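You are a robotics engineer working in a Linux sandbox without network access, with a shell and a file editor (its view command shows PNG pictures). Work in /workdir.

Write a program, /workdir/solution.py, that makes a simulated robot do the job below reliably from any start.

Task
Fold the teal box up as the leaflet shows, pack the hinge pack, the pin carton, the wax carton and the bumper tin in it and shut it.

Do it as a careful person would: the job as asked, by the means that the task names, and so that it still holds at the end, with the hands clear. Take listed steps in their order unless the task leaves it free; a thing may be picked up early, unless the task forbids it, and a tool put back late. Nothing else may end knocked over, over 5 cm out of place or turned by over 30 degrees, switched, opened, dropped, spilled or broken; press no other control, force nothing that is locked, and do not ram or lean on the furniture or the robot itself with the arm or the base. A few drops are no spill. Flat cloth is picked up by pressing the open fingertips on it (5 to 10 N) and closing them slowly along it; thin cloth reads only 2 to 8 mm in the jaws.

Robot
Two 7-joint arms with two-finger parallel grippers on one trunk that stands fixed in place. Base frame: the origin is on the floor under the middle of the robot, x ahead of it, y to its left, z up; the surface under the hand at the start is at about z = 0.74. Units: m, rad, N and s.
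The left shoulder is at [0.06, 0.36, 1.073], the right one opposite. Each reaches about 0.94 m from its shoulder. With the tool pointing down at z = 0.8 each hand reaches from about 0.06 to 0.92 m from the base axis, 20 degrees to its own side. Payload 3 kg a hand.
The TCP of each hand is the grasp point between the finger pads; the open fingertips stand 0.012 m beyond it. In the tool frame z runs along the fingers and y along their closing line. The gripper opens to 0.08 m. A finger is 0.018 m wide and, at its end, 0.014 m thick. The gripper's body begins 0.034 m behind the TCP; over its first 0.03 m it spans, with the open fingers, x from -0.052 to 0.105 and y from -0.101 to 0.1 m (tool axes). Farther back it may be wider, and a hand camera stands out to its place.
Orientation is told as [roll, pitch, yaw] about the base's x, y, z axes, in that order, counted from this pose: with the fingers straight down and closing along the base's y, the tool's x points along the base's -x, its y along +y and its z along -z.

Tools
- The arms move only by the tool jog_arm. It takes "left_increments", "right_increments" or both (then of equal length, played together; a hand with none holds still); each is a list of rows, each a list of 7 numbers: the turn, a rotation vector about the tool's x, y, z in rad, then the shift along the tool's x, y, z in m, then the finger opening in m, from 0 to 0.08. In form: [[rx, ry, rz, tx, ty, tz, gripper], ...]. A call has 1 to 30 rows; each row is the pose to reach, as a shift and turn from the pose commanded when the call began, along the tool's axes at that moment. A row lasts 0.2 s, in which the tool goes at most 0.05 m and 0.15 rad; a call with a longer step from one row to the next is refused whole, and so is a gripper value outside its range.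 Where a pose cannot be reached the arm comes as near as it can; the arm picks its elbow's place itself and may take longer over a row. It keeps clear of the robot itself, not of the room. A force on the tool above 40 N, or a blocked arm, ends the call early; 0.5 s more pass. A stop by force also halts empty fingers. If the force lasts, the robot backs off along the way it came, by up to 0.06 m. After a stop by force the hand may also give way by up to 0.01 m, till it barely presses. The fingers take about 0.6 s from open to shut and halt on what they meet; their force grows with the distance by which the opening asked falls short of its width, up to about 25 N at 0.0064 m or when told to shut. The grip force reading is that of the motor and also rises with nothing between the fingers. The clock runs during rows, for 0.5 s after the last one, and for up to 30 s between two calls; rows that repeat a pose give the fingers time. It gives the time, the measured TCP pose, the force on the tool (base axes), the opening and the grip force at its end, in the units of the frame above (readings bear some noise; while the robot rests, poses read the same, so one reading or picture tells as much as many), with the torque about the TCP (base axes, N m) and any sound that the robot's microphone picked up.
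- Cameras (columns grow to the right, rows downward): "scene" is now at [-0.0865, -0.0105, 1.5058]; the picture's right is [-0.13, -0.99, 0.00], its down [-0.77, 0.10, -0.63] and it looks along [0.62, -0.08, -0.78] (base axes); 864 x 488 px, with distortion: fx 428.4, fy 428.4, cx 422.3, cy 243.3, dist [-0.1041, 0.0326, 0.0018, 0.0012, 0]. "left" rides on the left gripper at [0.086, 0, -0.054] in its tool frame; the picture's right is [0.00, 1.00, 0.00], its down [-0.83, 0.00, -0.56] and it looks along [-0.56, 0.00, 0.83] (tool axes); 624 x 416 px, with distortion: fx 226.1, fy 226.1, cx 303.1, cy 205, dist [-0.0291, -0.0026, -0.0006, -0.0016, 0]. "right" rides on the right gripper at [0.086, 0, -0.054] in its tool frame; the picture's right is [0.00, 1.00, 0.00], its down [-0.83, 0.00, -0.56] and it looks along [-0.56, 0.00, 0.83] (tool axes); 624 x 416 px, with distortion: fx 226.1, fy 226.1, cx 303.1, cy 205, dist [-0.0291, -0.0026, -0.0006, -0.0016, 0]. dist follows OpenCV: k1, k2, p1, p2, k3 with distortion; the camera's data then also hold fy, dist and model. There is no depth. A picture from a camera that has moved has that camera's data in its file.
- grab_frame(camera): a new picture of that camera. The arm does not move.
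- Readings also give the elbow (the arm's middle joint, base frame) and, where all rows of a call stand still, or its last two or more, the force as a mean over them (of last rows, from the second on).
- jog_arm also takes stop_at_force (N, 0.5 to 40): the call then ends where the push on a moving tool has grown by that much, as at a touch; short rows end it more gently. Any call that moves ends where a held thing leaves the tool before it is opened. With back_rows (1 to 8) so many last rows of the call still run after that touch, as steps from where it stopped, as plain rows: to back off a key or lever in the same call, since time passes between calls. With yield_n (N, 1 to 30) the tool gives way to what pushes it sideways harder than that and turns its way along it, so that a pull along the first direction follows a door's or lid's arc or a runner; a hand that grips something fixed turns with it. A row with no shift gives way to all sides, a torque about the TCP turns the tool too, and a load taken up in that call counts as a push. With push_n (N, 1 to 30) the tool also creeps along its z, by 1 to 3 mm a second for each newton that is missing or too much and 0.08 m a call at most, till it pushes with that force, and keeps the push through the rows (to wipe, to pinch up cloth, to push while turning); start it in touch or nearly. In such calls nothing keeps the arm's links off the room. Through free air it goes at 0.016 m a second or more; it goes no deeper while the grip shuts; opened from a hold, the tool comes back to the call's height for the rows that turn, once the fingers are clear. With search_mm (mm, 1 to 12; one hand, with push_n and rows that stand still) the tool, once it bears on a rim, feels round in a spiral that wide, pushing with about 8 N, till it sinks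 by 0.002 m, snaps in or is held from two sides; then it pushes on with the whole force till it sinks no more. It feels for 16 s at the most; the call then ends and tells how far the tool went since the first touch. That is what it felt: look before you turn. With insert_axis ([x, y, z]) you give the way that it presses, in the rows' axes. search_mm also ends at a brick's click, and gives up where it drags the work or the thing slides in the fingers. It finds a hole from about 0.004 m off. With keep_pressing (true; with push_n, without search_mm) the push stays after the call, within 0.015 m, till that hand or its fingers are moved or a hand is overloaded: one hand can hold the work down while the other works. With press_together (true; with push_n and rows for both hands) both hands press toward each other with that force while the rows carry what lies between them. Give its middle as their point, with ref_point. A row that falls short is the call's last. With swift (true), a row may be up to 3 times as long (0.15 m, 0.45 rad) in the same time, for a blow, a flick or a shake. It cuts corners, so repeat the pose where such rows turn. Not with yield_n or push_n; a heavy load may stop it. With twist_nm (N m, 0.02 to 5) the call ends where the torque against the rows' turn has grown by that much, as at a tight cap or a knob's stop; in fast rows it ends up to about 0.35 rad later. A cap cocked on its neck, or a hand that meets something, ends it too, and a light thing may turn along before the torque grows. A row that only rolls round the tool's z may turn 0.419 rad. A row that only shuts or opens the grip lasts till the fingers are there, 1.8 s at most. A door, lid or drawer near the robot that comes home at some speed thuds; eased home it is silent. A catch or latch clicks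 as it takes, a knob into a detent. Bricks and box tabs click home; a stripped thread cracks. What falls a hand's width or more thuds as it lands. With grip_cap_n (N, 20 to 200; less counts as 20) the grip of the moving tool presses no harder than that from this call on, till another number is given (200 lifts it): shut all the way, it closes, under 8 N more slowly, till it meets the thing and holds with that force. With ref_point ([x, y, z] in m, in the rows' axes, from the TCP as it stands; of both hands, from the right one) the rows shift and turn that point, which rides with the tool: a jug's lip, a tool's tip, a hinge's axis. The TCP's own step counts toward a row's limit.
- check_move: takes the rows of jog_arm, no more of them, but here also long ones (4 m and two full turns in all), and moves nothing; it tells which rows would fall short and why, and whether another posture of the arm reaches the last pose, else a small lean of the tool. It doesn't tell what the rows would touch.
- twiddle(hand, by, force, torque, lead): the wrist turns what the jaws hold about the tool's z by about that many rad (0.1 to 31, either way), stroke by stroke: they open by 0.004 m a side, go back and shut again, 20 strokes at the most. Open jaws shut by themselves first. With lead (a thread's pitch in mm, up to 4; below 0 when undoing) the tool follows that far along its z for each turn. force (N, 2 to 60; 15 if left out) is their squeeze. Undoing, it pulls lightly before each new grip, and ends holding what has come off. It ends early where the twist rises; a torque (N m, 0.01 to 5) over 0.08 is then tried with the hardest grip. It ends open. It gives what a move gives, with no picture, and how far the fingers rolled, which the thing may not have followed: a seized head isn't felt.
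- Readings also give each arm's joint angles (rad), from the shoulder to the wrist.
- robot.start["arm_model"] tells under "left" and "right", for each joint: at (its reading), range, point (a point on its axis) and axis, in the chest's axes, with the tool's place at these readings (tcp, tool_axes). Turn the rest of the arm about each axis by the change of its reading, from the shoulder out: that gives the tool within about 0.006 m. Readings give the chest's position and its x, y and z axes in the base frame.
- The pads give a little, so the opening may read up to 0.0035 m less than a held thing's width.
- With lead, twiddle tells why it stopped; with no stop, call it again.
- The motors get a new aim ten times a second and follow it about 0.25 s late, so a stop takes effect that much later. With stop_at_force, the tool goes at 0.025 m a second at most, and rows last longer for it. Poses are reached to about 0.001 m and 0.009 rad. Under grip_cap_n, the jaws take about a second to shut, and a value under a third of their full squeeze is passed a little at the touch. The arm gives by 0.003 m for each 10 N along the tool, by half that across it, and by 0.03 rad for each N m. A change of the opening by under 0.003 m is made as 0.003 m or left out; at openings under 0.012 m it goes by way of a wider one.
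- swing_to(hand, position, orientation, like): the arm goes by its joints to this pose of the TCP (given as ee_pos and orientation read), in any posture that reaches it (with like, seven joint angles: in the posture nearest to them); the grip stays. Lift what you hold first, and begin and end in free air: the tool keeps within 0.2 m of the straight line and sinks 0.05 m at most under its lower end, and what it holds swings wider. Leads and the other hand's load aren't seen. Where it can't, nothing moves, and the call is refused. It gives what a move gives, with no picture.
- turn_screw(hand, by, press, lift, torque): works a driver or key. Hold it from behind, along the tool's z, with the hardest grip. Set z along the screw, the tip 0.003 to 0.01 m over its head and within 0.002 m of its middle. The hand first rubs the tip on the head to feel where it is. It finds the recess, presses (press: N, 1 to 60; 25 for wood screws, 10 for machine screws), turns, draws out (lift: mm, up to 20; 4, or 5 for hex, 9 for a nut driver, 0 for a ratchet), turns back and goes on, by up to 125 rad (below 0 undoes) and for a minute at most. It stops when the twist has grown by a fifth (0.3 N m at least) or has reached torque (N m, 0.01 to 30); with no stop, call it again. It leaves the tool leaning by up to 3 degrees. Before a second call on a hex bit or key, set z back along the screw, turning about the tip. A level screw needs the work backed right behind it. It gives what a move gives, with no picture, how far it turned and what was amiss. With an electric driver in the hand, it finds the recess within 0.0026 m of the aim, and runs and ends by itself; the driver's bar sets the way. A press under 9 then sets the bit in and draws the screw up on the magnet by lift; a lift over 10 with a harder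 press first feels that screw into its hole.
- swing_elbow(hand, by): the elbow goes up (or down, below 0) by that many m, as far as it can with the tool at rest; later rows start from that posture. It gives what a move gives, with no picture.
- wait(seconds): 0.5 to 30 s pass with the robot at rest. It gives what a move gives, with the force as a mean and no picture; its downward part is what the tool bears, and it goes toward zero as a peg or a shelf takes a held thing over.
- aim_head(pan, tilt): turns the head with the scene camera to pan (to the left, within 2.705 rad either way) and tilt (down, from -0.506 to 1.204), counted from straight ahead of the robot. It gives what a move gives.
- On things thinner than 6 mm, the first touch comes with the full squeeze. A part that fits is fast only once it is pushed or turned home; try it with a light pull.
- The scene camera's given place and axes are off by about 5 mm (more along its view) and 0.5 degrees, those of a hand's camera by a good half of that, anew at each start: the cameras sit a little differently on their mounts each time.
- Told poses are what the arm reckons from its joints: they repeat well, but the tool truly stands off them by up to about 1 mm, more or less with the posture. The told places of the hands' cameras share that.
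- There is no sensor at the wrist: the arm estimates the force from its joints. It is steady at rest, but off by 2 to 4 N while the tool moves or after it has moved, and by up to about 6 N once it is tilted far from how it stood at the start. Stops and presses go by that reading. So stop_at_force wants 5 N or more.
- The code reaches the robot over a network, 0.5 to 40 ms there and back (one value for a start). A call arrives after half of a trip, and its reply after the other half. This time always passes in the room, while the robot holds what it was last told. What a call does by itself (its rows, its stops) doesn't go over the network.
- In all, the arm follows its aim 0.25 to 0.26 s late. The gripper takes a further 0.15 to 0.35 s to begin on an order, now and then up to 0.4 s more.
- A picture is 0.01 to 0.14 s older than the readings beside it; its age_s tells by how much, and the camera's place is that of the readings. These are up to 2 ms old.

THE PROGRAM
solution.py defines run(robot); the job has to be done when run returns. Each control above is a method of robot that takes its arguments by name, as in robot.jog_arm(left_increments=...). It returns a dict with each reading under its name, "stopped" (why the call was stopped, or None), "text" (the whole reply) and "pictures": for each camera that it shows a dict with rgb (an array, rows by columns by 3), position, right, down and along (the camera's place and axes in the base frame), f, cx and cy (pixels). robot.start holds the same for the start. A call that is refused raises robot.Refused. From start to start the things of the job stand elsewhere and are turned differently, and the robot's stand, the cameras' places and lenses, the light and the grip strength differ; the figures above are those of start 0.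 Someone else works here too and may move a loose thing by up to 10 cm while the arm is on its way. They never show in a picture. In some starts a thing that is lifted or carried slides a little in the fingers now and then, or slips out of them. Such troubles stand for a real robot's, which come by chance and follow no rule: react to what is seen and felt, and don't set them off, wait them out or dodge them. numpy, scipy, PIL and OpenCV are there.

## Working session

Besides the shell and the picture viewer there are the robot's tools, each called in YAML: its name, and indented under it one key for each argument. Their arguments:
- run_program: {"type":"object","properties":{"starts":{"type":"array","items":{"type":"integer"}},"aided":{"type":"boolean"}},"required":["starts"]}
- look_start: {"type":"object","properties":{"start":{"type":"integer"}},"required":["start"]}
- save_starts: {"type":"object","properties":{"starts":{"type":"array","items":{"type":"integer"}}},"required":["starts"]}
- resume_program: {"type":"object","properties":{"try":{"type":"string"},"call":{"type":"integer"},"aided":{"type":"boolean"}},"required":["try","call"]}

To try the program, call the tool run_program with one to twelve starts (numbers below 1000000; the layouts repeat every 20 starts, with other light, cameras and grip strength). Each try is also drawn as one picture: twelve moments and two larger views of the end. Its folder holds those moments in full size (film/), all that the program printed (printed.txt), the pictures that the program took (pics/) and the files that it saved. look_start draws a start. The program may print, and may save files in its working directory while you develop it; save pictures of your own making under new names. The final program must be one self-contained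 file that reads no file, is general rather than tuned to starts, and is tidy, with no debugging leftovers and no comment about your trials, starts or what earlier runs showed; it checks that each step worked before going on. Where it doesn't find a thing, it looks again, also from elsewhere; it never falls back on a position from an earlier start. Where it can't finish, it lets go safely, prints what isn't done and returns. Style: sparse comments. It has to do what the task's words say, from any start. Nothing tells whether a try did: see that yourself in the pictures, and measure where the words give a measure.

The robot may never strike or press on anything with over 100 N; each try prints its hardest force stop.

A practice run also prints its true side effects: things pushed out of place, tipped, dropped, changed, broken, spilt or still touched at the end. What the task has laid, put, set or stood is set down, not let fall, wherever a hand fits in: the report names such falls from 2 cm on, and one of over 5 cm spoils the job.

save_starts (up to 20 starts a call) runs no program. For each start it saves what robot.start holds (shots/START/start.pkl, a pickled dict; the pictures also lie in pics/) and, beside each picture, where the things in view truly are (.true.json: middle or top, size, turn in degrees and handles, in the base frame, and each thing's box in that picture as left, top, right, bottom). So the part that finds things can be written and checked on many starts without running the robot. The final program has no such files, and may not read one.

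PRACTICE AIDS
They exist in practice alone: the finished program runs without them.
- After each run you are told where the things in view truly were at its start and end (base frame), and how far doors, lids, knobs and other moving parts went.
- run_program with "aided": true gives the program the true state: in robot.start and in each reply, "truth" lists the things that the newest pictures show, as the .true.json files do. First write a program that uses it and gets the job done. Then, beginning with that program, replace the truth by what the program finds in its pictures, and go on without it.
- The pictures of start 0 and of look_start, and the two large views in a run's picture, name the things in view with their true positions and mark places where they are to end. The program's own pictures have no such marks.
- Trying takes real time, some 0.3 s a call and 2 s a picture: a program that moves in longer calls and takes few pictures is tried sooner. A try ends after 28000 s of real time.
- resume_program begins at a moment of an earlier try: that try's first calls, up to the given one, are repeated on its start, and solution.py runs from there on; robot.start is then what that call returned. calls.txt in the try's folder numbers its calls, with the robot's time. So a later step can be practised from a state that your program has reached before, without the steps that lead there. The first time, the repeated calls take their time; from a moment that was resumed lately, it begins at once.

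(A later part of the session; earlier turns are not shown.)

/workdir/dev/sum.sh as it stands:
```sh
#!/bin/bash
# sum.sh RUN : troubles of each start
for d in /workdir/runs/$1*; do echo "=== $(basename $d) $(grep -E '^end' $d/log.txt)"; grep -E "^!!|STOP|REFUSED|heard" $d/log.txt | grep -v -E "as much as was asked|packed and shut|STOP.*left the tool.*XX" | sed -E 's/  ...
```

```bash
cd /workdir && n=$(grep -n "left hand): the held thing left" runs/074_start111/log.txt | head -1 | cut -d: -f1); sed -n "$((n-22)),$((n+75))p" runs/074_start111/log.txt | sed -E 's/ q=\[[^]]*\]//g; s/; the commanded pose.*//' | cut -c1-170
```

```text
#357 t=722 jog R p=[ 0.494 -0.243  0.764] F=[-1.  0.  1.] g=0.0370/20  
#358 t=724 jog R p=[ 0.494 -0.243  0.764] F=[-1.  0.  1.] g=0.0440/0  
#359 t=725 jog R p=[ 0.493 -0.242  0.812] F=[ 1.  1. -2.] g=0.0440/0  
#360 t=726 jog R p=[ 0.493 -0.242  0.952] F=[ 0. -0. -2.] g=0.0799/0  
== locate #362 est [ 0.4573 -0.206   0.74  ] yaw -0.1 found 0.78 err [0. 2. 1.] dyaw -0.1 tilt 0 back=39/36 lid=-4 flap=53 e-+=89/87 w-=90 e++=88/87 w+=87
   see pin carton right [ 0.4943 -0.2414 90.    ] 1.01 true [0.494, -0.244, 0.753] -90.0 0
#363 t=728 jog R p=[ 0.493 -0.243  1.08 ] F=[-1.  0. -0.] g=0.0799/0  
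#364 t=730 swi R p=[ 0.419 -0.521  1.08 ] F=[-1.  1.  1.] g=0.0799/0  
== locate #365 est [ 0.4583 -0.2056  0.74  ] yaw -0.1 found 0.79 err [1. 2. 1.] dyaw -0.1 tilt 0 back=39 lid=-3/-1 flap=53/50 e-+=89 w-=90/91 e++=88 w+=87
   see hinge pack scene [  0.7221   0.016  162.    ] 0.68 true [0.718, 0.017, 0.75] 155.0 0
   see bumper tin scene [0.6875 0.1429 0.    ] 1.12 true [0.686, 0.143, 0.75] 92.0 0
   see wax carton scene [  0.7458  -0.0454 155.    ] 0.81 true [0.748, -0.046, 0.749] 155.0 0
-- take bumper tin left c=0.2 yaw=-90 lean=0 op=0.066 [0.6851 0.1422 0.    ]
#367 t=732 swi L p=[0.685 0.142 1.07 ] F=[-1.  1. -1.] g=0.0801/0  
#368 t=734 jog L p=[0.685 0.142 0.952] F=[-1.  1.  0.] g=0.0660/0  
   see bumper tin left [0.6874 0.1416 0.    ] 1.20 true [0.686, 0.143, 0.75] 92.0 0
#370 t=735 jog L p=[0.687 0.141 0.822] F=[ 0.  1. -2.] g=0.0660/0  
   see bumper tin left [0.6875 0.1412 0.    ] 1.20 true [0.686, 0.143, 0.75] 92.0 0
#372 t=736 jog L p=[0.687 0.142 0.822] F=[ 0.  1. -2.] g=0.0660/0  
#373 t=739 jog L p=[0.688 0.141 0.76 ] F=[-1.  0. -0.] g=0.0660/0  
#374 t=742 jog L p=[0.688 0.141 0.76 ] F=[-1.  0. -1.] g=0.0425/18  
#375 t=743 jog L p=[0.688 0.142 0.777] F=[-0.  0. -1.] g=0.0425/17  
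#376 t=747 jog L p=[0.603 0.017 0.972] F=[-1.  1. -1.] g=0.0191/0 STOP stopped in row 16 (left hand): the held thing left the tool
!! Trouble in the step "pack the things": stopped in row 16 (left hand): the held thing left the tool
-- let_go ()
#378 t=750 jog L p=[0.603 0.016 0.972] F=[-1.  2. -1.] g=0.0145/0  
#379 t=751 jog L p=[0.603 0.018 1.042] F=[-0.  1. -1.] g=0.0145/0  
#380 t=752 jog L p=[0.603 0.017 1.12 ] F=[ 0.  1. -1.] g=0.0145/0  
#381 t=754 swi L p=[0.42  0.301 1.12 ] F=[-0. -1. -1.] g=0.0145/0  
#382 t=756 jog L p=[0.42 0.3  1.12] F=[-0. -0. -1.] g=0.0801/0  
######## pack at call 382 t=756 cpu 8
#383 t=758 swi R p=[ 0.458 -0.226  1.07 ] F=[ 0. -0. -2.] g=0.0799/0  
#384 t=760 jog R p=[ 0.458 -0.226  0.952] F=[ 0.  0. -0.] g=0.0799/0  
== locate #386 est [ 0.4571 -0.2056  0.74  ] yaw -0.1 found 0.75 err [0. 2. 1.] dyaw -0.1 tilt 0 back=38/36 flap=53 e-+=89/87 w-=90 e++=88/87 w+=87/88
-- settle_tray ()
   see pin carton right [ 0.4942 -0.2416 90.    ] 1.04 true [0.494, -0.244, 0.753] -90.0 0
#388 t=762 jog R p=[ 0.459 -0.226  1.079] F=[-1.  1. -0.] g=0.0799/0  
#389 t=764 swi R p=[ 0.42 -0.52  1.08] F=[ 0.  2. -2.] g=0.0799/0  
== locate #390 est [ 0.4583 -0.2055  0.74  ] yaw -0.1 found 0.77 err [1. 2. 1.] dyaw -0.1 tilt 0 back=38 flap=53/50 e-+=89 w-=90/91 e++=88 w+=87
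   see hinge pack scene [  0.7222   0.016  162.    ] 0.68 true [0.718, 0.017, 0.75] 155.0 0
   see bumper tin scene None 0.00 true [0.572, 0.044, 0.75] 42.0 0
   see wax carton scene [  0.7453  -0.045  155.    ] 0.82 true [0.748, -0.046, 0.749] 155.0 0
#392 t=769 swi R p=[ 0.6  -0.09  1.07] F=[ 0.  0. -2.] g=0.0799/0  
   see hinge pack right [  0.7168   0.0181 155.    ] 0.85 true [0.718, 0.017, 0.75] 155.0 0
   see bumper tin right [0.5706 0.0451 0.    ] 1.19 true [0.572, 0.044, 0.75] 42.0 0
   see wax carton right [ 0.7259 -0.0087 88.    ] 0.70 true [0.748, -0.046, 0.749] 155.0 0
#394 t=772 swi R p=[ 0.42 -0.52  1.08] F=[-0.  0. -0.] g=0.0799/0  
-- nudge (<<run_path>.Thing object at 0x7f0337ab1550>,)
#395 t=778 swi L p=[0.662 0.046 1.07 ] F=[ 0.  1. -1.] g=0.0801/0  
#396 t=779 jog L p=[0.716 0.018 0.951] F=[-0. -1. -2.] g=0.0440/0  
   see hinge pack left [  0.7178   0.017  155.    ] 0.97 true [0.718, 0.017, 0.75] 155.0 0
#398 t=780 jog L p=[0.718 0.017 0.823] F=[-1.  0.  1.] g=0.0000/0  
   see hinge pack left [  0.717    0.0166 155.    ] 1.02 true [0.718, 0.017, 0.75] 155.0 0
#400 t=781 jog L p=[0.717 0.017 0.812] F=[ 0. -0. -0.] g=0.0000/0  
#401 t=785 jog L p=[0.717 0.017 0.774] F=[-1.  1.  1.] g=0.0000/0 STOP stopped in row 15 (left hand): the force on the tool changed by as much as was asked
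#402 t=786 jog L p=[0.717 0.016 0.774] F=[-1.  2.  3.] g=0.0000/0  
#403 t=788 jog L p=[0.668 0.03  0.773] F=[ 4. -0.  2.] g=0.0000/0  
#404 t=791 jog L p=[0.668 0.031 0.952] F=[ 1.  1. -1.] g=0.0000/0  
#405 t=792 jog L p=[0.658 0.037 1.12 ] F=[ 1.  1. -2.] g=0.0000/0  
#406 t=798 swi L p=[0.42 0.3  1.12] F=[ 0. -1. -1.] g=0.0000/0  
#407 t=799 jog L p=[0.42 0.3  1.12] F=[-0.  0. -1.] g=0.0801/0  
== locate #408 est [ 0.4583 -0.2054  0.74  ] yaw -0.1 found 0.76 err [1. 3. 1.] dyaw -0.1 tilt 0 back=38 flap=53/50 e-+=89 w-=90/91 e++=88 w+=87
   see hinge pack scene None 0.00 true [0.669, 0.031, 0.75] 156.0 0
   see bumper tin scene None 0.00 true [0.572, 0.044, 0.75] 42.0 0
   see wax carton scene [  0.746   -0.0456 155.    ] 0.80 true [0.748, -0.046, 0.749] 155.0 0
#410 t=803 swi R p=[ 0.6  -0.09  1.07] F=[-1.  1.  1.] g=0.0799/0  
   see hinge pack right [  0.6687   0.032  155.    ] 0.93 true [0.669, 0.031, 0.75] 156.0 0
   see bumper tin right [0.5708 0.0453 0.    ] 1.19 true [0.572, 0.044, 0.75] 42.0 0
   see wax carton right [  0.7467  -0.0438 155.    ] 0.55 true [0.748, -0.046, 0.749] 155.0 0
#412 t=807 swi R p=[ 0.42 -0.52  1.08] F=[ 1.  1. -1.] g=0.0799/0  
-- take wax carton right c=0.1 yaw=155 lean=0 op=0.050 [  0.746   -0.0456 155.    ]
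#413 t=810 swi R p=[ 0.678 -0.076  1.07 ] F=[-2. -1. -1.] g=0.0799/0  
#414 t=811 jog R p=[ 0.746 -0.045  0.952] F=[ 1. -0.  1.] g=0.0499/0  
   see wax carton right [  0.748  -0.045 155.   ] 0.94 true [0.748, -0.046, 0.749] 155.0 0
#416 t=813 jog R p=[ 0.748 -0.045  0.822] F=[-1.  0. -1.] g=0.0499/0  
   see wax carton right [  0.7472  -0.0452 155.    ] 1.02 true [0.748, -0.046, 0.749] 155.0 0
#418 t=814 jog R p=[ 0.747 -0.045  0.822] F=[-0. -0. -1.] g=0.0499/0  
#419 t=817 jog R p=[ 0.747 -0.045  0.76 ] F=[-0.  0.  0.] g=0.0499/0  
#420 t=820 jog R p=[ 0.748 -0.045  0.76 ] F=[-0.  0.  0.] g=0.0271/18  
#421 t=820 jog R p=[ 0.747 -0.045  0.777] F=[ 0. -0. -1.] g=0.0271/19  
#422 t=826 jog R p=[ 0.421 -0.176  0.827] F=[1. 0. 0.] g=0.0271/18  
   see wax carton right [  0.4115  -0.1722 103.    ] 0.81 true [0.42, -0.177, 0.816] 90.0 0
== locate #424 est [ 0.4577 -0.2055  0.74  ] yaw -0.0 found 0.60 err [1. 3. 1.] dyaw -0.0 tilt 0 back=39/36 flap=53/50 e-+=89/87 w-=90/91 e++=88/87 w+=87/88
-- put wax carton right yaw=90 [ 0.4197 -0.1806  0.74  ] 0.075 0.003
#425 t=828 jog R p=[ 0.42  -0.181  0.79 ] F=[-1.  0.  0.] g=0.0271/19  
#426 t=830 jog R p=[ 0.42  -0.18   0.764] F=[-1.  0. -0.] g=0.0271/18  
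#427 t=832 jog R p=[ 0.42  -0.181  0.763] F=[-1.  0. -1.] g=0.0341/0  
#428 t=833 jog R p=[ 0.42  -0.181  0.812] F=[ 1.  1. -2.] g=0.0341/0  
#429 t=835 jog R p=[ 0.419 -0.181  0.952] F=[1. 0. 0.] g=0.0796/0  
== locate #431 est [ 0.4573 -0.2056  0.74  ] yaw -0.2 found 0.72 err [0. 2. 1.] dyaw -0.2 tilt 0 back=39/36 lid=-3/-1 flap=53 e-+=89/87 w-=90/91 e++=88/87 w+=87
   see pin carton right [ 0.4946 -0.2428 90.    ] 1.09 true [0.494, -0.244, 0.753] -90.0 0
   see wax carton right [ 0.4196 -0.1795 90.    ] 0.99 true [0.42, -0.181, 0.752] 90.0 0
#432 t=836 jog R p=[ 0.42  -0.181  1.081] F=[-1.  0. -2.] g=0.0796/0  
#433 t=839 swi R p=[ 0.42 -0.52  1.08] F=[ 1.  2. -0.] g=0.0796/0  
== locate #434 est [ 0.4583 -0.2055  0.74  ] yaw -0.1 found 0.77 err [1. 2. 1.] dyaw -0.1 tilt 0 back=38 flap=53/50 e-+=89 w-=90/91 e++=88 w+=87
   see hinge pack scene None 0.00 true [0.669, 0.031, 0.75] 156.0 0
   see bumper tin scene None 0.00 true [0.572, 0.044, 0.75] 42.0 0
-- take hinge pack right c=0.1 yaw=155 lean=0 op=0.068 [  0.6687   0.032  155.    ]
```

```bash
cd /workdir && dev/sum.sh 074_start116 330; dev/sum.sh 074_start114 200; n=$(grep -n "met the table too soon" runs/074_start114/log.txt | head -1 | cut -d: -f1); sed -n "$((n-10)),$((n+22))p" runs/074_start114/log.txt | sed -E 's/ q=\[[^]]*\]//g; s/; the commanded pose.*//' | cut -c1-200
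```

```text
=== 074_start116 end t 924.5 cpu 12.955360946
#220 t=482 jog R p=[ 0.487 -0.289  0.772] F=[ 1. -0.  3.] g=0.0136/10 STOP stopped in row 3 (right hand): the held thing left the tool 
#223 t=486 jog R p=[ 0.488 -0.289  0.77 ] F=[2. 0. 2.] g=0.0092/40  ['heard: click, click']
#287 t=607 jog R p=[ 0.485 -0.289  0.759] F=[ 0. -2.  5.] g=0.0092/40 STOP stopped in row 12 (right hand): the force on the tool passed its limit at 40 N (the readings are from after th 
=== 074_start114 end t 885.4 cpu 12.547935161
#169 t=393 jog R p=[ 0.489 -0.293  0.77 ] F=[ 0. -1.  0.] g=0.0139/2 STOP stopped in row 4 (right hand): the held thing left the tool 
#175 t=402 jog R p=[ 0.489 -0.292  0.759] F=[-7. -1. 25.] g=0.0095/13  ['heard: click, click']
!! Trouble in the step "fold the wings and the flap": the card met the table too soon
#229 t=504 jog L p=[0.5   0.055 1.091] F=[ 2. -0.  3.] g=0.0029/27  
#230 t=507 jog L p=[0.5   0.027 1.104] F=[1. 1. 1.] g=0.0029/28 R p=[ 0.529 -0.351  1.102] F=[ 0.  0. -2.] g=0.0095/27  
#232 t=512 jog L p=[0.5   0.048 1.098] F=[-1. -0.  1.] g=0.0605/0  
#233 t=514 jog L p=[0.5   0.03  1.203] F=[1. 1. 0.] g=0.0605/0  
#234 t=518 jog L p=[0.45 0.15 1.21] F=[1. 2. 2.] g=0.0800/0  
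#235 t=519 jog R p=[ 0.5   -0.303  1.042] F=[ 1. -0. -0.] g=0.0095/27  
== hold #237 est [ 0.4698 -0.2192  1.021 ] yaw 0.3 found 0.77 err [-0. -0. -2.] dyaw 0.3 tilt 1 flap=53/52 e-+=89/88 w-=64/66 e++=89/87 w+=65
   held [ 0.0294 -0.0826  0.0104] pitch -0.6699711043479982
#238 t=522 jog R p=[ 0.484 -0.292  0.823] F=[ 0. -0.  1.] g=0.0095/27  
#239 t=524 jog R p=[ 0.485 -0.292  0.805] F=[0. 0. 7.] g=0.0000/20 STOP stopped in row 6 (right hand): the force on the tool changed by as much as was asked
!! Trouble in the step "fold the wings and the flap": the card met the table too soon
-- let_go ()
#241 t=526 jog L p=[0.45 0.15 1.21] F=[1. 2. 2.] g=0.0800/0  
#242 t=528 jog L p=[0.45 0.15 1.28] F=[1. 2. 0.] g=0.0800/0  
#243 t=530 jog R p=[ 0.485 -0.292  0.805] F=[ 2.  0. -0.] g=0.0141/0  
#244 t=531 jog R p=[ 0.484 -0.292  0.873] F=[-0.  0. -2.] g=0.0141/0  
#245 t=533 swi L p=[0.42  0.301 1.12 ] F=[1. 1. 1.] g=0.0800/0  
#246 t=534 jog L p=[0.42  0.301 1.12 ] F=[1. 1. 1.] g=0.0800/0  
#247 t=536 jog R p=[ 0.485 -0.292  1.079] F=[ 1. -0. -0.] g=0.0141/0  
#248 t=538 swi R p=[ 0.42 -0.52  1.08] F=[ 1.  1. -0.] g=0.0141/0  
#249 t=540 jog R p=[ 0.42 -0.52  1.08] F=[ 1.  1. -0.] g=0.0800/0  
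######## fold_lid at call 249 t=540 cpu 5
#250 t=542 swi R p=[ 0.455 -0.229  1.07 ] F=[ 0. -0.  0.] g=0.0800/0  
#251 t=543 jog R p=[ 0.455 -0.229  0.952] F=[1. 1. 1.] g=0.0800/0  
== locate #253 est [ 0.4563 -0.2107  0.74  ] yaw 0.1 found 0.73 err [-1.  1. -1.] dyaw 0.1 tilt 0 flap=54 e-+=89/88 w-=65/66 e++=89/87 w+=66
#254 t=545 jog R p=[ 0.454 -0.229  1.06 ] F=[ 2.  1. -1.] g=0.0800/0  
#255 t=547 swi R p=[ 0.486 -0.294  1.07 ] F=[ 0.  2. -1.] g=0.0800/0  
#256 t=549 jog R p=[ 0.486 -0.293  0.952] F=[ 1. -0. -0.] g=0.0304/0  
#257 t=550 jog R p=[ 0.486 -0.293  0.818] F=[ 0. -0.  1.] g=0.0304/0  
#258 t=552 jog R p=[ 0.486 -0.293  0.768] F=[1. 0. 1.] g=0.0304/0  
#259 t=553 jog R p=[ 0.486 -0.293  0.758] F=[-1.  0.  7.] g=0.0304/0  
#260 t=555 jog R p=[ 0.487 -0.294  0.758] F=[-2. -1.  8.] g=0.0092/27  
#261 t=558 jog R p=[ 0.486 -0.294  0.958] F=[ 1.  0. -2.] g=0.0095/27  
```

View /workdir/runs/074_start111/film.png

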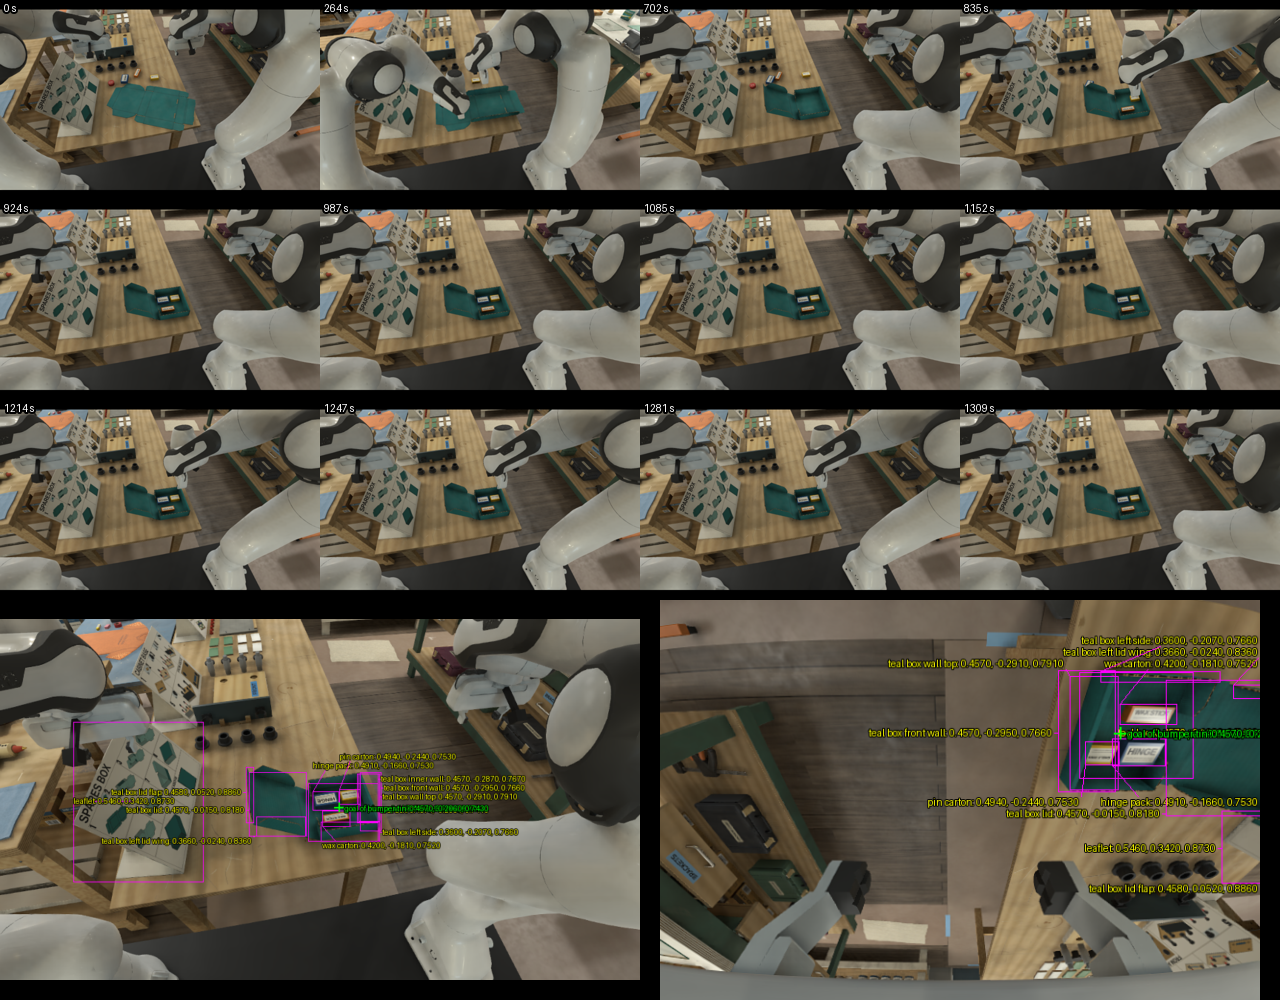

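```bash
cd /workdir && n=$(grep -n "bumper tin is not where" runs/074_start111/log.txt | head -1 | cut -d: -f1); sed -n "$((n-12)),$((n+32))p" runs/074_start111/log.txt | sed -E 's/; the commanded pose.*//' | cut -c1-190; ls runs/074_start111/pics | grep png | awk -F_ '$1>=455 && $1<=490' | tr '\n' ' '; awk '{ if (match($0,/^#[0-9]+/)) n=substr($0,2,RLENGTH-1)+0; if (n>=283 && n<=290) print }' runs/074_start116/log.txt | cut -c1-220
```

```text
   see hinge pack right [ 0.4914 -0.1645 90.    ] 1.02 true [0.491, -0.166, 0.753] 90.0 0
   see pin carton right [ 0.4942 -0.2424 90.    ] 1.10 true [0.494, -0.244, 0.753] -90.0 0
   see wax carton right [ 0.4199 -0.1797 90.    ] 1.01 true [0.42, -0.181, 0.752] 90.0 0
#455 t=866 jog R p=[ 0.491 -0.165  1.08 ] F=[-0.  2. -1.] g=0.0801/0 q=[ 0.5 -0.2 -0.   2.3 -0.   1.1 -1.1]  
#456 t=869 swi R p=[ 0.419 -0.52   1.08 ] F=[-0.  1. -0.] g=0.0801/0 q=[-0.5 -0.5  0.1  2.5  0.   1.1 -0.5]  
== locate #457 est [ 0.4583 -0.2056  0.74  ] yaw -0.1 found 0.79 err [1. 2. 1.] dyaw -0.1 tilt 0 back=39 lid=-3/-1 flap=53/50 e-+=89 w-=90/91 e++=88 w+=87
   see bumper tin scene None 0.00 true [0.572, 0.044, 0.75] 42.0 0
-- nudge (<<run_path>.Thing object at 0x7f0337afcb90>,)
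#459 t=871 swi L p=[0.577 0.046 1.07 ] F=[-0.  2. -0.] g=0.0801/0 q=[ 0.6  0.2 -0.   1.8  0.   1.1  0.5]  
#460 t=873 jog L p=[0.576 0.046 0.95 ] F=[-2.  1. -0.] g=0.0381/0 q=[ 0.5  0.6 -0.   1.5  0.2  1.5  0.4]  
   see bumper tin left [0.5746 0.045  0.    ] 0.86 true [0.572, 0.044, 0.75] 42.0 0
#462 t=874 jog L p=[0.58  0.045 0.82 ] F=[0. 0. 1.] g=0.0000/0 q=[0.5 0.8 0.  1.5 0.2 1.3 0.4]  
!! Trouble in the step "pack the things": the bumper tin is not where it was
-- let_go ()
#465 t=878 jog L p=[0.58  0.045 0.82 ] F=[-1. -0.  1.] g=0.0141/0 q=[0.5 0.8 0.  1.5 0.2 1.3 0.4]  
#466 t=879 jog L p=[0.615 0.046 0.882] F=[-1.  1. -0.] g=0.0141/0 q=[0.4 0.8 0.  1.3 0.2 1.5 0.4]  
#467 t=881 jog L p=[0.615 0.045 1.12 ] F=[-1.  0.  0.] g=0.0141/0 q=[0.4 0.7 0.  0.9 0.2 2.  0.5]  
#468 t=884 swi L p=[0.42 0.3  1.12] F=[-1.  0. -1.] g=0.0141/0 q=[ 0.2 -0.6  0.   2.5  0.   1.2  0.2]  
#469 t=886 jog L p=[0.42 0.3  1.12] F=[-1.  0. -1.] g=0.0801/0 q=[ 0.2 -0.6  0.   2.5  0.   1.2  0.2]  
######## pack at call 469 t=886 cpu 11
#470 t=888 swi R p=[ 0.458 -0.226  1.07 ] F=[ 1. -2.  0.] g=0.0801/0 q=[ 0.4 -0.4 -0.1  2.5 -0.   1.1 -1.2]  
#471 t=890 jog R p=[ 0.458 -0.226  0.952] F=[ 0. -1.  1.] g=0.0801/0 q=[ 0.4 -0.2 -0.1  2.6 -0.   0.7 -1.2]  
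== locate #473 est [ 0.4576 -0.2059  0.74  ] yaw -0.1 found 0.73 err [1. 2. 1.] dyaw -0.1 tilt 0 back=38/36 flap=52 e-+=89/87 w-=90/91 e++=88/87 w+=87/88
-- settle_tray ()
   see hinge pack right [ 0.4916 -0.164  90.    ] 1.02 true [0.491, -0.166, 0.753] 90.0 0
   see pin carton right [ 0.4944 -0.2412 90.    ] 1.08 true [0.494, -0.244, 0.753] -90.0 0
   see wax carton right [ 0.4201 -0.1795 90.    ] 0.98 true [0.42, -0.181, 0.752] 90.0 0
#475 t=891 jog R p=[ 0.458 -0.226  1.081] F=[-1.  0.  0.] g=0.0801/0 q=[ 0.4 -0.4 -0.1  2.5 -0.   1.1 -1.2]  
#476 t=893 swi R p=[ 0.42  -0.52   1.081] F=[ 0.  2. -0.] g=0.0801/0 q=[-0.5 -0.5  0.1  2.5  0.   1.1 -0.5]  
== locate #477 est [ 0.4584 -0.2056  0.74  ] yaw -0.0 found 0.77 err [1. 2. 1.] dyaw -0.0 tilt 0 back=38 flap=53/50 e-+=89 w-=90/91 e++=88 w+=87
   see bumper tin scene None 0.00 true [0.572, 0.044, 0.75] 42.0 0
#479 t=897 swi R p=[ 0.6   -0.089  1.07 ] F=[ 1. -1.  0.] g=0.0801/0 q=[ 0.4  0.2  0.1  1.9 -0.   1.1 -2.7]  
   see bumper tin right [0.5709 0.0453 0.    ] 1.19 true [0.572, 0.044, 0.75] 42.0 0
#481 t=901 swi R p=[ 0.419 -0.52   1.08 ] F=[ 0. -0. -1.] g=0.0801/0 q=[-0.5 -0.5  0.1  2.5  0.   1.1 -0.5]  
-- nudge (<<run_path>.Thing object at 0x7f0337afcb90>,)
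#482 t=903 swi L p=[0.577 0.045 1.07 ] F=[-0.  1. -1.] g=0.0801/0 q=[ 0.5  0.2  0.   1.8 -0.   1.1  0.6]  
#483 t=905 jog L p=[0.577 0.046 0.95 ] F=[-1.  2. -1.] g=0.0378/0 q=[ 0.5  0.6 -0.   1.5  0.2  1.5  0.4]  
   see bumper tin left [0.5745 0.0453 0.    ] 0.85 true [0.572, 0.044, 0.75] 42.0 0
#485 t=906 jog L p=[0.581 0.046 0.82 ] F=[-1.  1. -0.] g=0.0000/0 q=[ 0.5  0.8 -0.   1.5  0.2  1.3  0.4]  
!! Trouble in the step "pack the things": the bumper tin is not where it was
-- let_go ()
#488 t=909 jog L p=[0.58  0.046 0.82 ] F=[-1.  1. -1.] g=0.0141/0 q=[ 0.5  0.8 -0.   1.5  0.2  1.3  0.4]  
#489 t=910 jog L p=[0.616 0.045 0.881] F=[-2.  0.  1.] g=0.0141/0 q=[ 0.5  0.8 -0.   1.3  0.2  1.5  0.4]  
#490 t=912 jog L p=[0.616 0.046 1.12 ] F=[-2.  0. -1.] g=0.0141/0 q=[0.4 0.7 0.  0.9 0.2 2.  0.5]  
#491 t=915 swi L p=[0.42 0.3  1.12] F=[-0.  1. -0.] g=0.0141/0 q=[ 0.2 -0.6  0.   2.5  0.   1.2  0.2]  
457_right.png 459_right.png 465_scene.png 466_right.png 472_scene.png 473_right.png 476_scene.png 477_scene.png 480_right.png 482_right.png 488_scene.png 489_right.png #283 t=601 jog R p=[ 0.5   -0.302  1.038] F=[ 1. -2. -0.] g=0.0092/40 q=[ 0.1 -0.3  0.1  2.5  0.   1.   0.1]  
== hold #285 est [ 0.4704 -0.2181  1.0177] yaw -0.3 found 0.76 err [-2. -0. -1.] dyaw -0.3 tilt 1 flap=53/52 e-+=90/88 w-=64/66 e++=90/86 w+=67
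   held [ 0.03  -0.083  0.006] pitch -0.27260385928218894
#286 t=604 jog R p=[ 0.485 -0.289  0.818] F=[ 1. -3. -1.] g=0.0092/40 q=[ 0.1  0.2  0.1  2.6 -0.1  0.3  0.2]  
#287 t=607 jog R p=[ 0.485 -0.289  0.759] F=[ 0. -2.  5.] g=0.0092/40 q=[ 0.1  0.4  0.1  2.6 -0.1  0.2  0.3] STOP stopped in row 12 (right hand): the force on the tool passed its limit at 40 N (the readings are from afte
#288 t=610 jog L p=[0.457 0.033 0.893] F=[-0.  1.  1.] g=0.0799/0 q=[ 0.5  0.2  0.2  2.4 -0.1  0.6 -0.8]  
== locate #290 est [ 0.4565 -0.2044  0.74  ] yaw -0.1 found 0.68 err [-0.  1. -0.] dyaw -0.1 tilt 0 flap=53/52 e-+=90 w-=66/66 e++=90 w+=66/66
-- crease_wing (-1, 0.02)
```

```bash
cd /workdir && cat dev/t6.py; ls runs | tr '\n' ' ' | tail -c 900; cat /tmp/m.py | head -40
```

```text
exec(open('/workdir/dev/t.py').read())
class Stop(Exception): pass
class FR:
    Refused=KeyError
    def __init__(s,k):
        s.start=pickle.load(open(f'/workdir/shots/{k}/start.pkl','rb'))
ims=[]
for k in range(int(sys.argv[1]), int(sys.argv[1]) + 20):
    t0=time.process_time()
    r=FR(k); job=Job(r)
    T=things(k)
    view=View('scene',r.start['pictures']['scene'])
    rough=search_box(view,{}); job.box=fit_box([view],rough)
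    earlier=[View(c,r.start['pictures'][c]) for c in HANDS]
    job.box=fit_box([view]+earlier,job.box,fixes=job.fixes)
    job.bench=b=Bench(view,job.box)
    for v in earlier+[view]: job.spot_things(v)
    plan=[]
    job.search_things=lambda:None
    job.arms.park=lambda *a:None
    job.locate=lambda *a,**k:0
    job.take=lambda thing,way:plan.append([thing.name,way.hand,'c%.1f'%way.cost,round(way.yaw),way.lean,round(way.opening,3),job.places[thing].round(3)])
    def put(thing,way,goal,h,f):
        plan[-1]+= [goal.round(3),round(way.yaw),h]; job.places[thing]=vec(*goal[:2],way.yaw)
    job.put=put
    job.arms.move=lambda *a,**k:True
    job.arms.check_grip=lambda *a:None
    job.let_go=lambda:None
    job.settle_tray=lambda:None
    def nudge(t): print('NUDGE',t.name); raise Retry('n')
    job.nudge=nudge
    before=dict(job.places)
    try: job.clear_space()
    except Retry as e: print('FAIL',e)
    print(k,'near %.3f right %.3f left %.3f'%(b.near,b.right,b.left),'box',job.box.origin[:2].round(3),round(job.box.yaw),'fold',b.fold_place.origin[:2].round(3),'tray',b.tray_place.origin[:2].round(3),len(before),'t %.1f'%(time.process_time()-t0))
    for p in plan: print('    ',*p)
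    tray=b.tray_place.folded(OPEN)
    keep=dict(job.places); job.box=tray; plan.clear(); job.look=lambda c:None; job.check_tray=lambda v:plan and job.packed.add([t for t in THINGS if t.name==plan[-1][0]][0])
    f0=Thing.find; Thing.find=lambda *a:(None,0); t0=time.process_time()
    try: job.pack()
    except Retry as e: print('FAIL',e)
    Thing.find=f0
    print('     pack: t %.1f'%(time.process_time()-t0),'; '.join('%s %s %s y%d l%d h%.3f'%(p[0][:3],p[1][0],p[2],p[3],p[4],p[-1]) for p in plan)); job.places=keep
    im=np.stack([from_above(view,view.rgb[...,i].copy()) for i in range(3)],-1)
    im=(255*(im/255.)**0.7).astype(np.uint8)
    im[b.heights>0,0]=255; im[~b.free,2]=np.minimum(255,im[~b.free,2].astype(int)+60)
    im=cv2.resize(im,None,fx=2,fy=2)
    def poly(P,c): cv2.polylines(im,[cv2.convexHull(np.round((P[:,:2]-CORNER)[:,::-1]/CELL*2).astype(np.int32))],True,c,1)
    for o in b.fold_place.outlines(): poly(o,(255,255,0))
    for o in tray.outlines(): poly(o,(255,255,255))
    for t,p in job.places.items(): poly(t.corners(p),(0,255,0))
    im=np.ascontiguousarray(im[::-1,::-1]); cv2.putText(im,str(k),(5,25),0,1,(255,255,255),2)
    ims.append(im)
tile(ims[:9],3); tile(ims[9:],4,out='/tmp/s2.png')
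art19 020_start19 021_start19 022_start19 023_start19 024_start19 025_start19 026_start19 027_start19 028_start19 029_start19 030_start19 031_start19 032_start19 033_start19 034_start19 035_start19 036_start19 037_start19 038_start19 039_start19 040_start19 041_start19 042_start19 043_start19 044_start19 045_start19 046_start19 047_start19 048_start19 049_start19 050_start19 051_start19 052_start19 053_start19 055_start19 056_start19 057_start19 058_start19 059_start19 060_start19 061_start19 062_start15 062_start2 062_start3 063_start2 064_start15 065_start2 066_start2 067_start2 068_start2 069_start2 070_start15 070_start2 070_start4 070_start7 071_start7 072_start100 072_start101 072_start106 072_start108 072_start109 072_start110 073_start112 073_start113 073_start117 073_start128 073_start129 073_start130 074_start105 074_start111 074_start112 074_start114 074_start116 074_start128 exec(open('/workdir/dev/t.py').read())
import zlib,base64
ims=[]
for run in sys.argv[1:]:
    f=sorted(glob.glob(f'/workdir/runs/{run}/state_*_fold_sides.txt'))[0]
    st=pickle.loads(zlib.decompress(base64.b64decode(open(f).read())))
    n=int(f.split('state_')[1][:4])
    view=vw(sorted(glob.glob(f'/workdir/runs/{run}/pics/*_scene.png'))[1],st['fixes']['scene'])
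    im=np.stack([from_above(view,view.rgb[...,i].copy()) for i in range(3)],-1)
    im=(255*(im/255.)**0.7).astype(np.uint8)
    raw=im.copy()
    b=st['bench']; im[b['heights']>0,0]=255; im[~b['free'],2]=np.minimum(255,im[~b['free'],2].astype(int)+60)
    for i in (raw,im): ims.append(np.ascontiguousarray(cv2.resize(i[20:,40:260],None,fx=3,fy=3)[::-1,::-1]))
tile(ims,2,1500)
```

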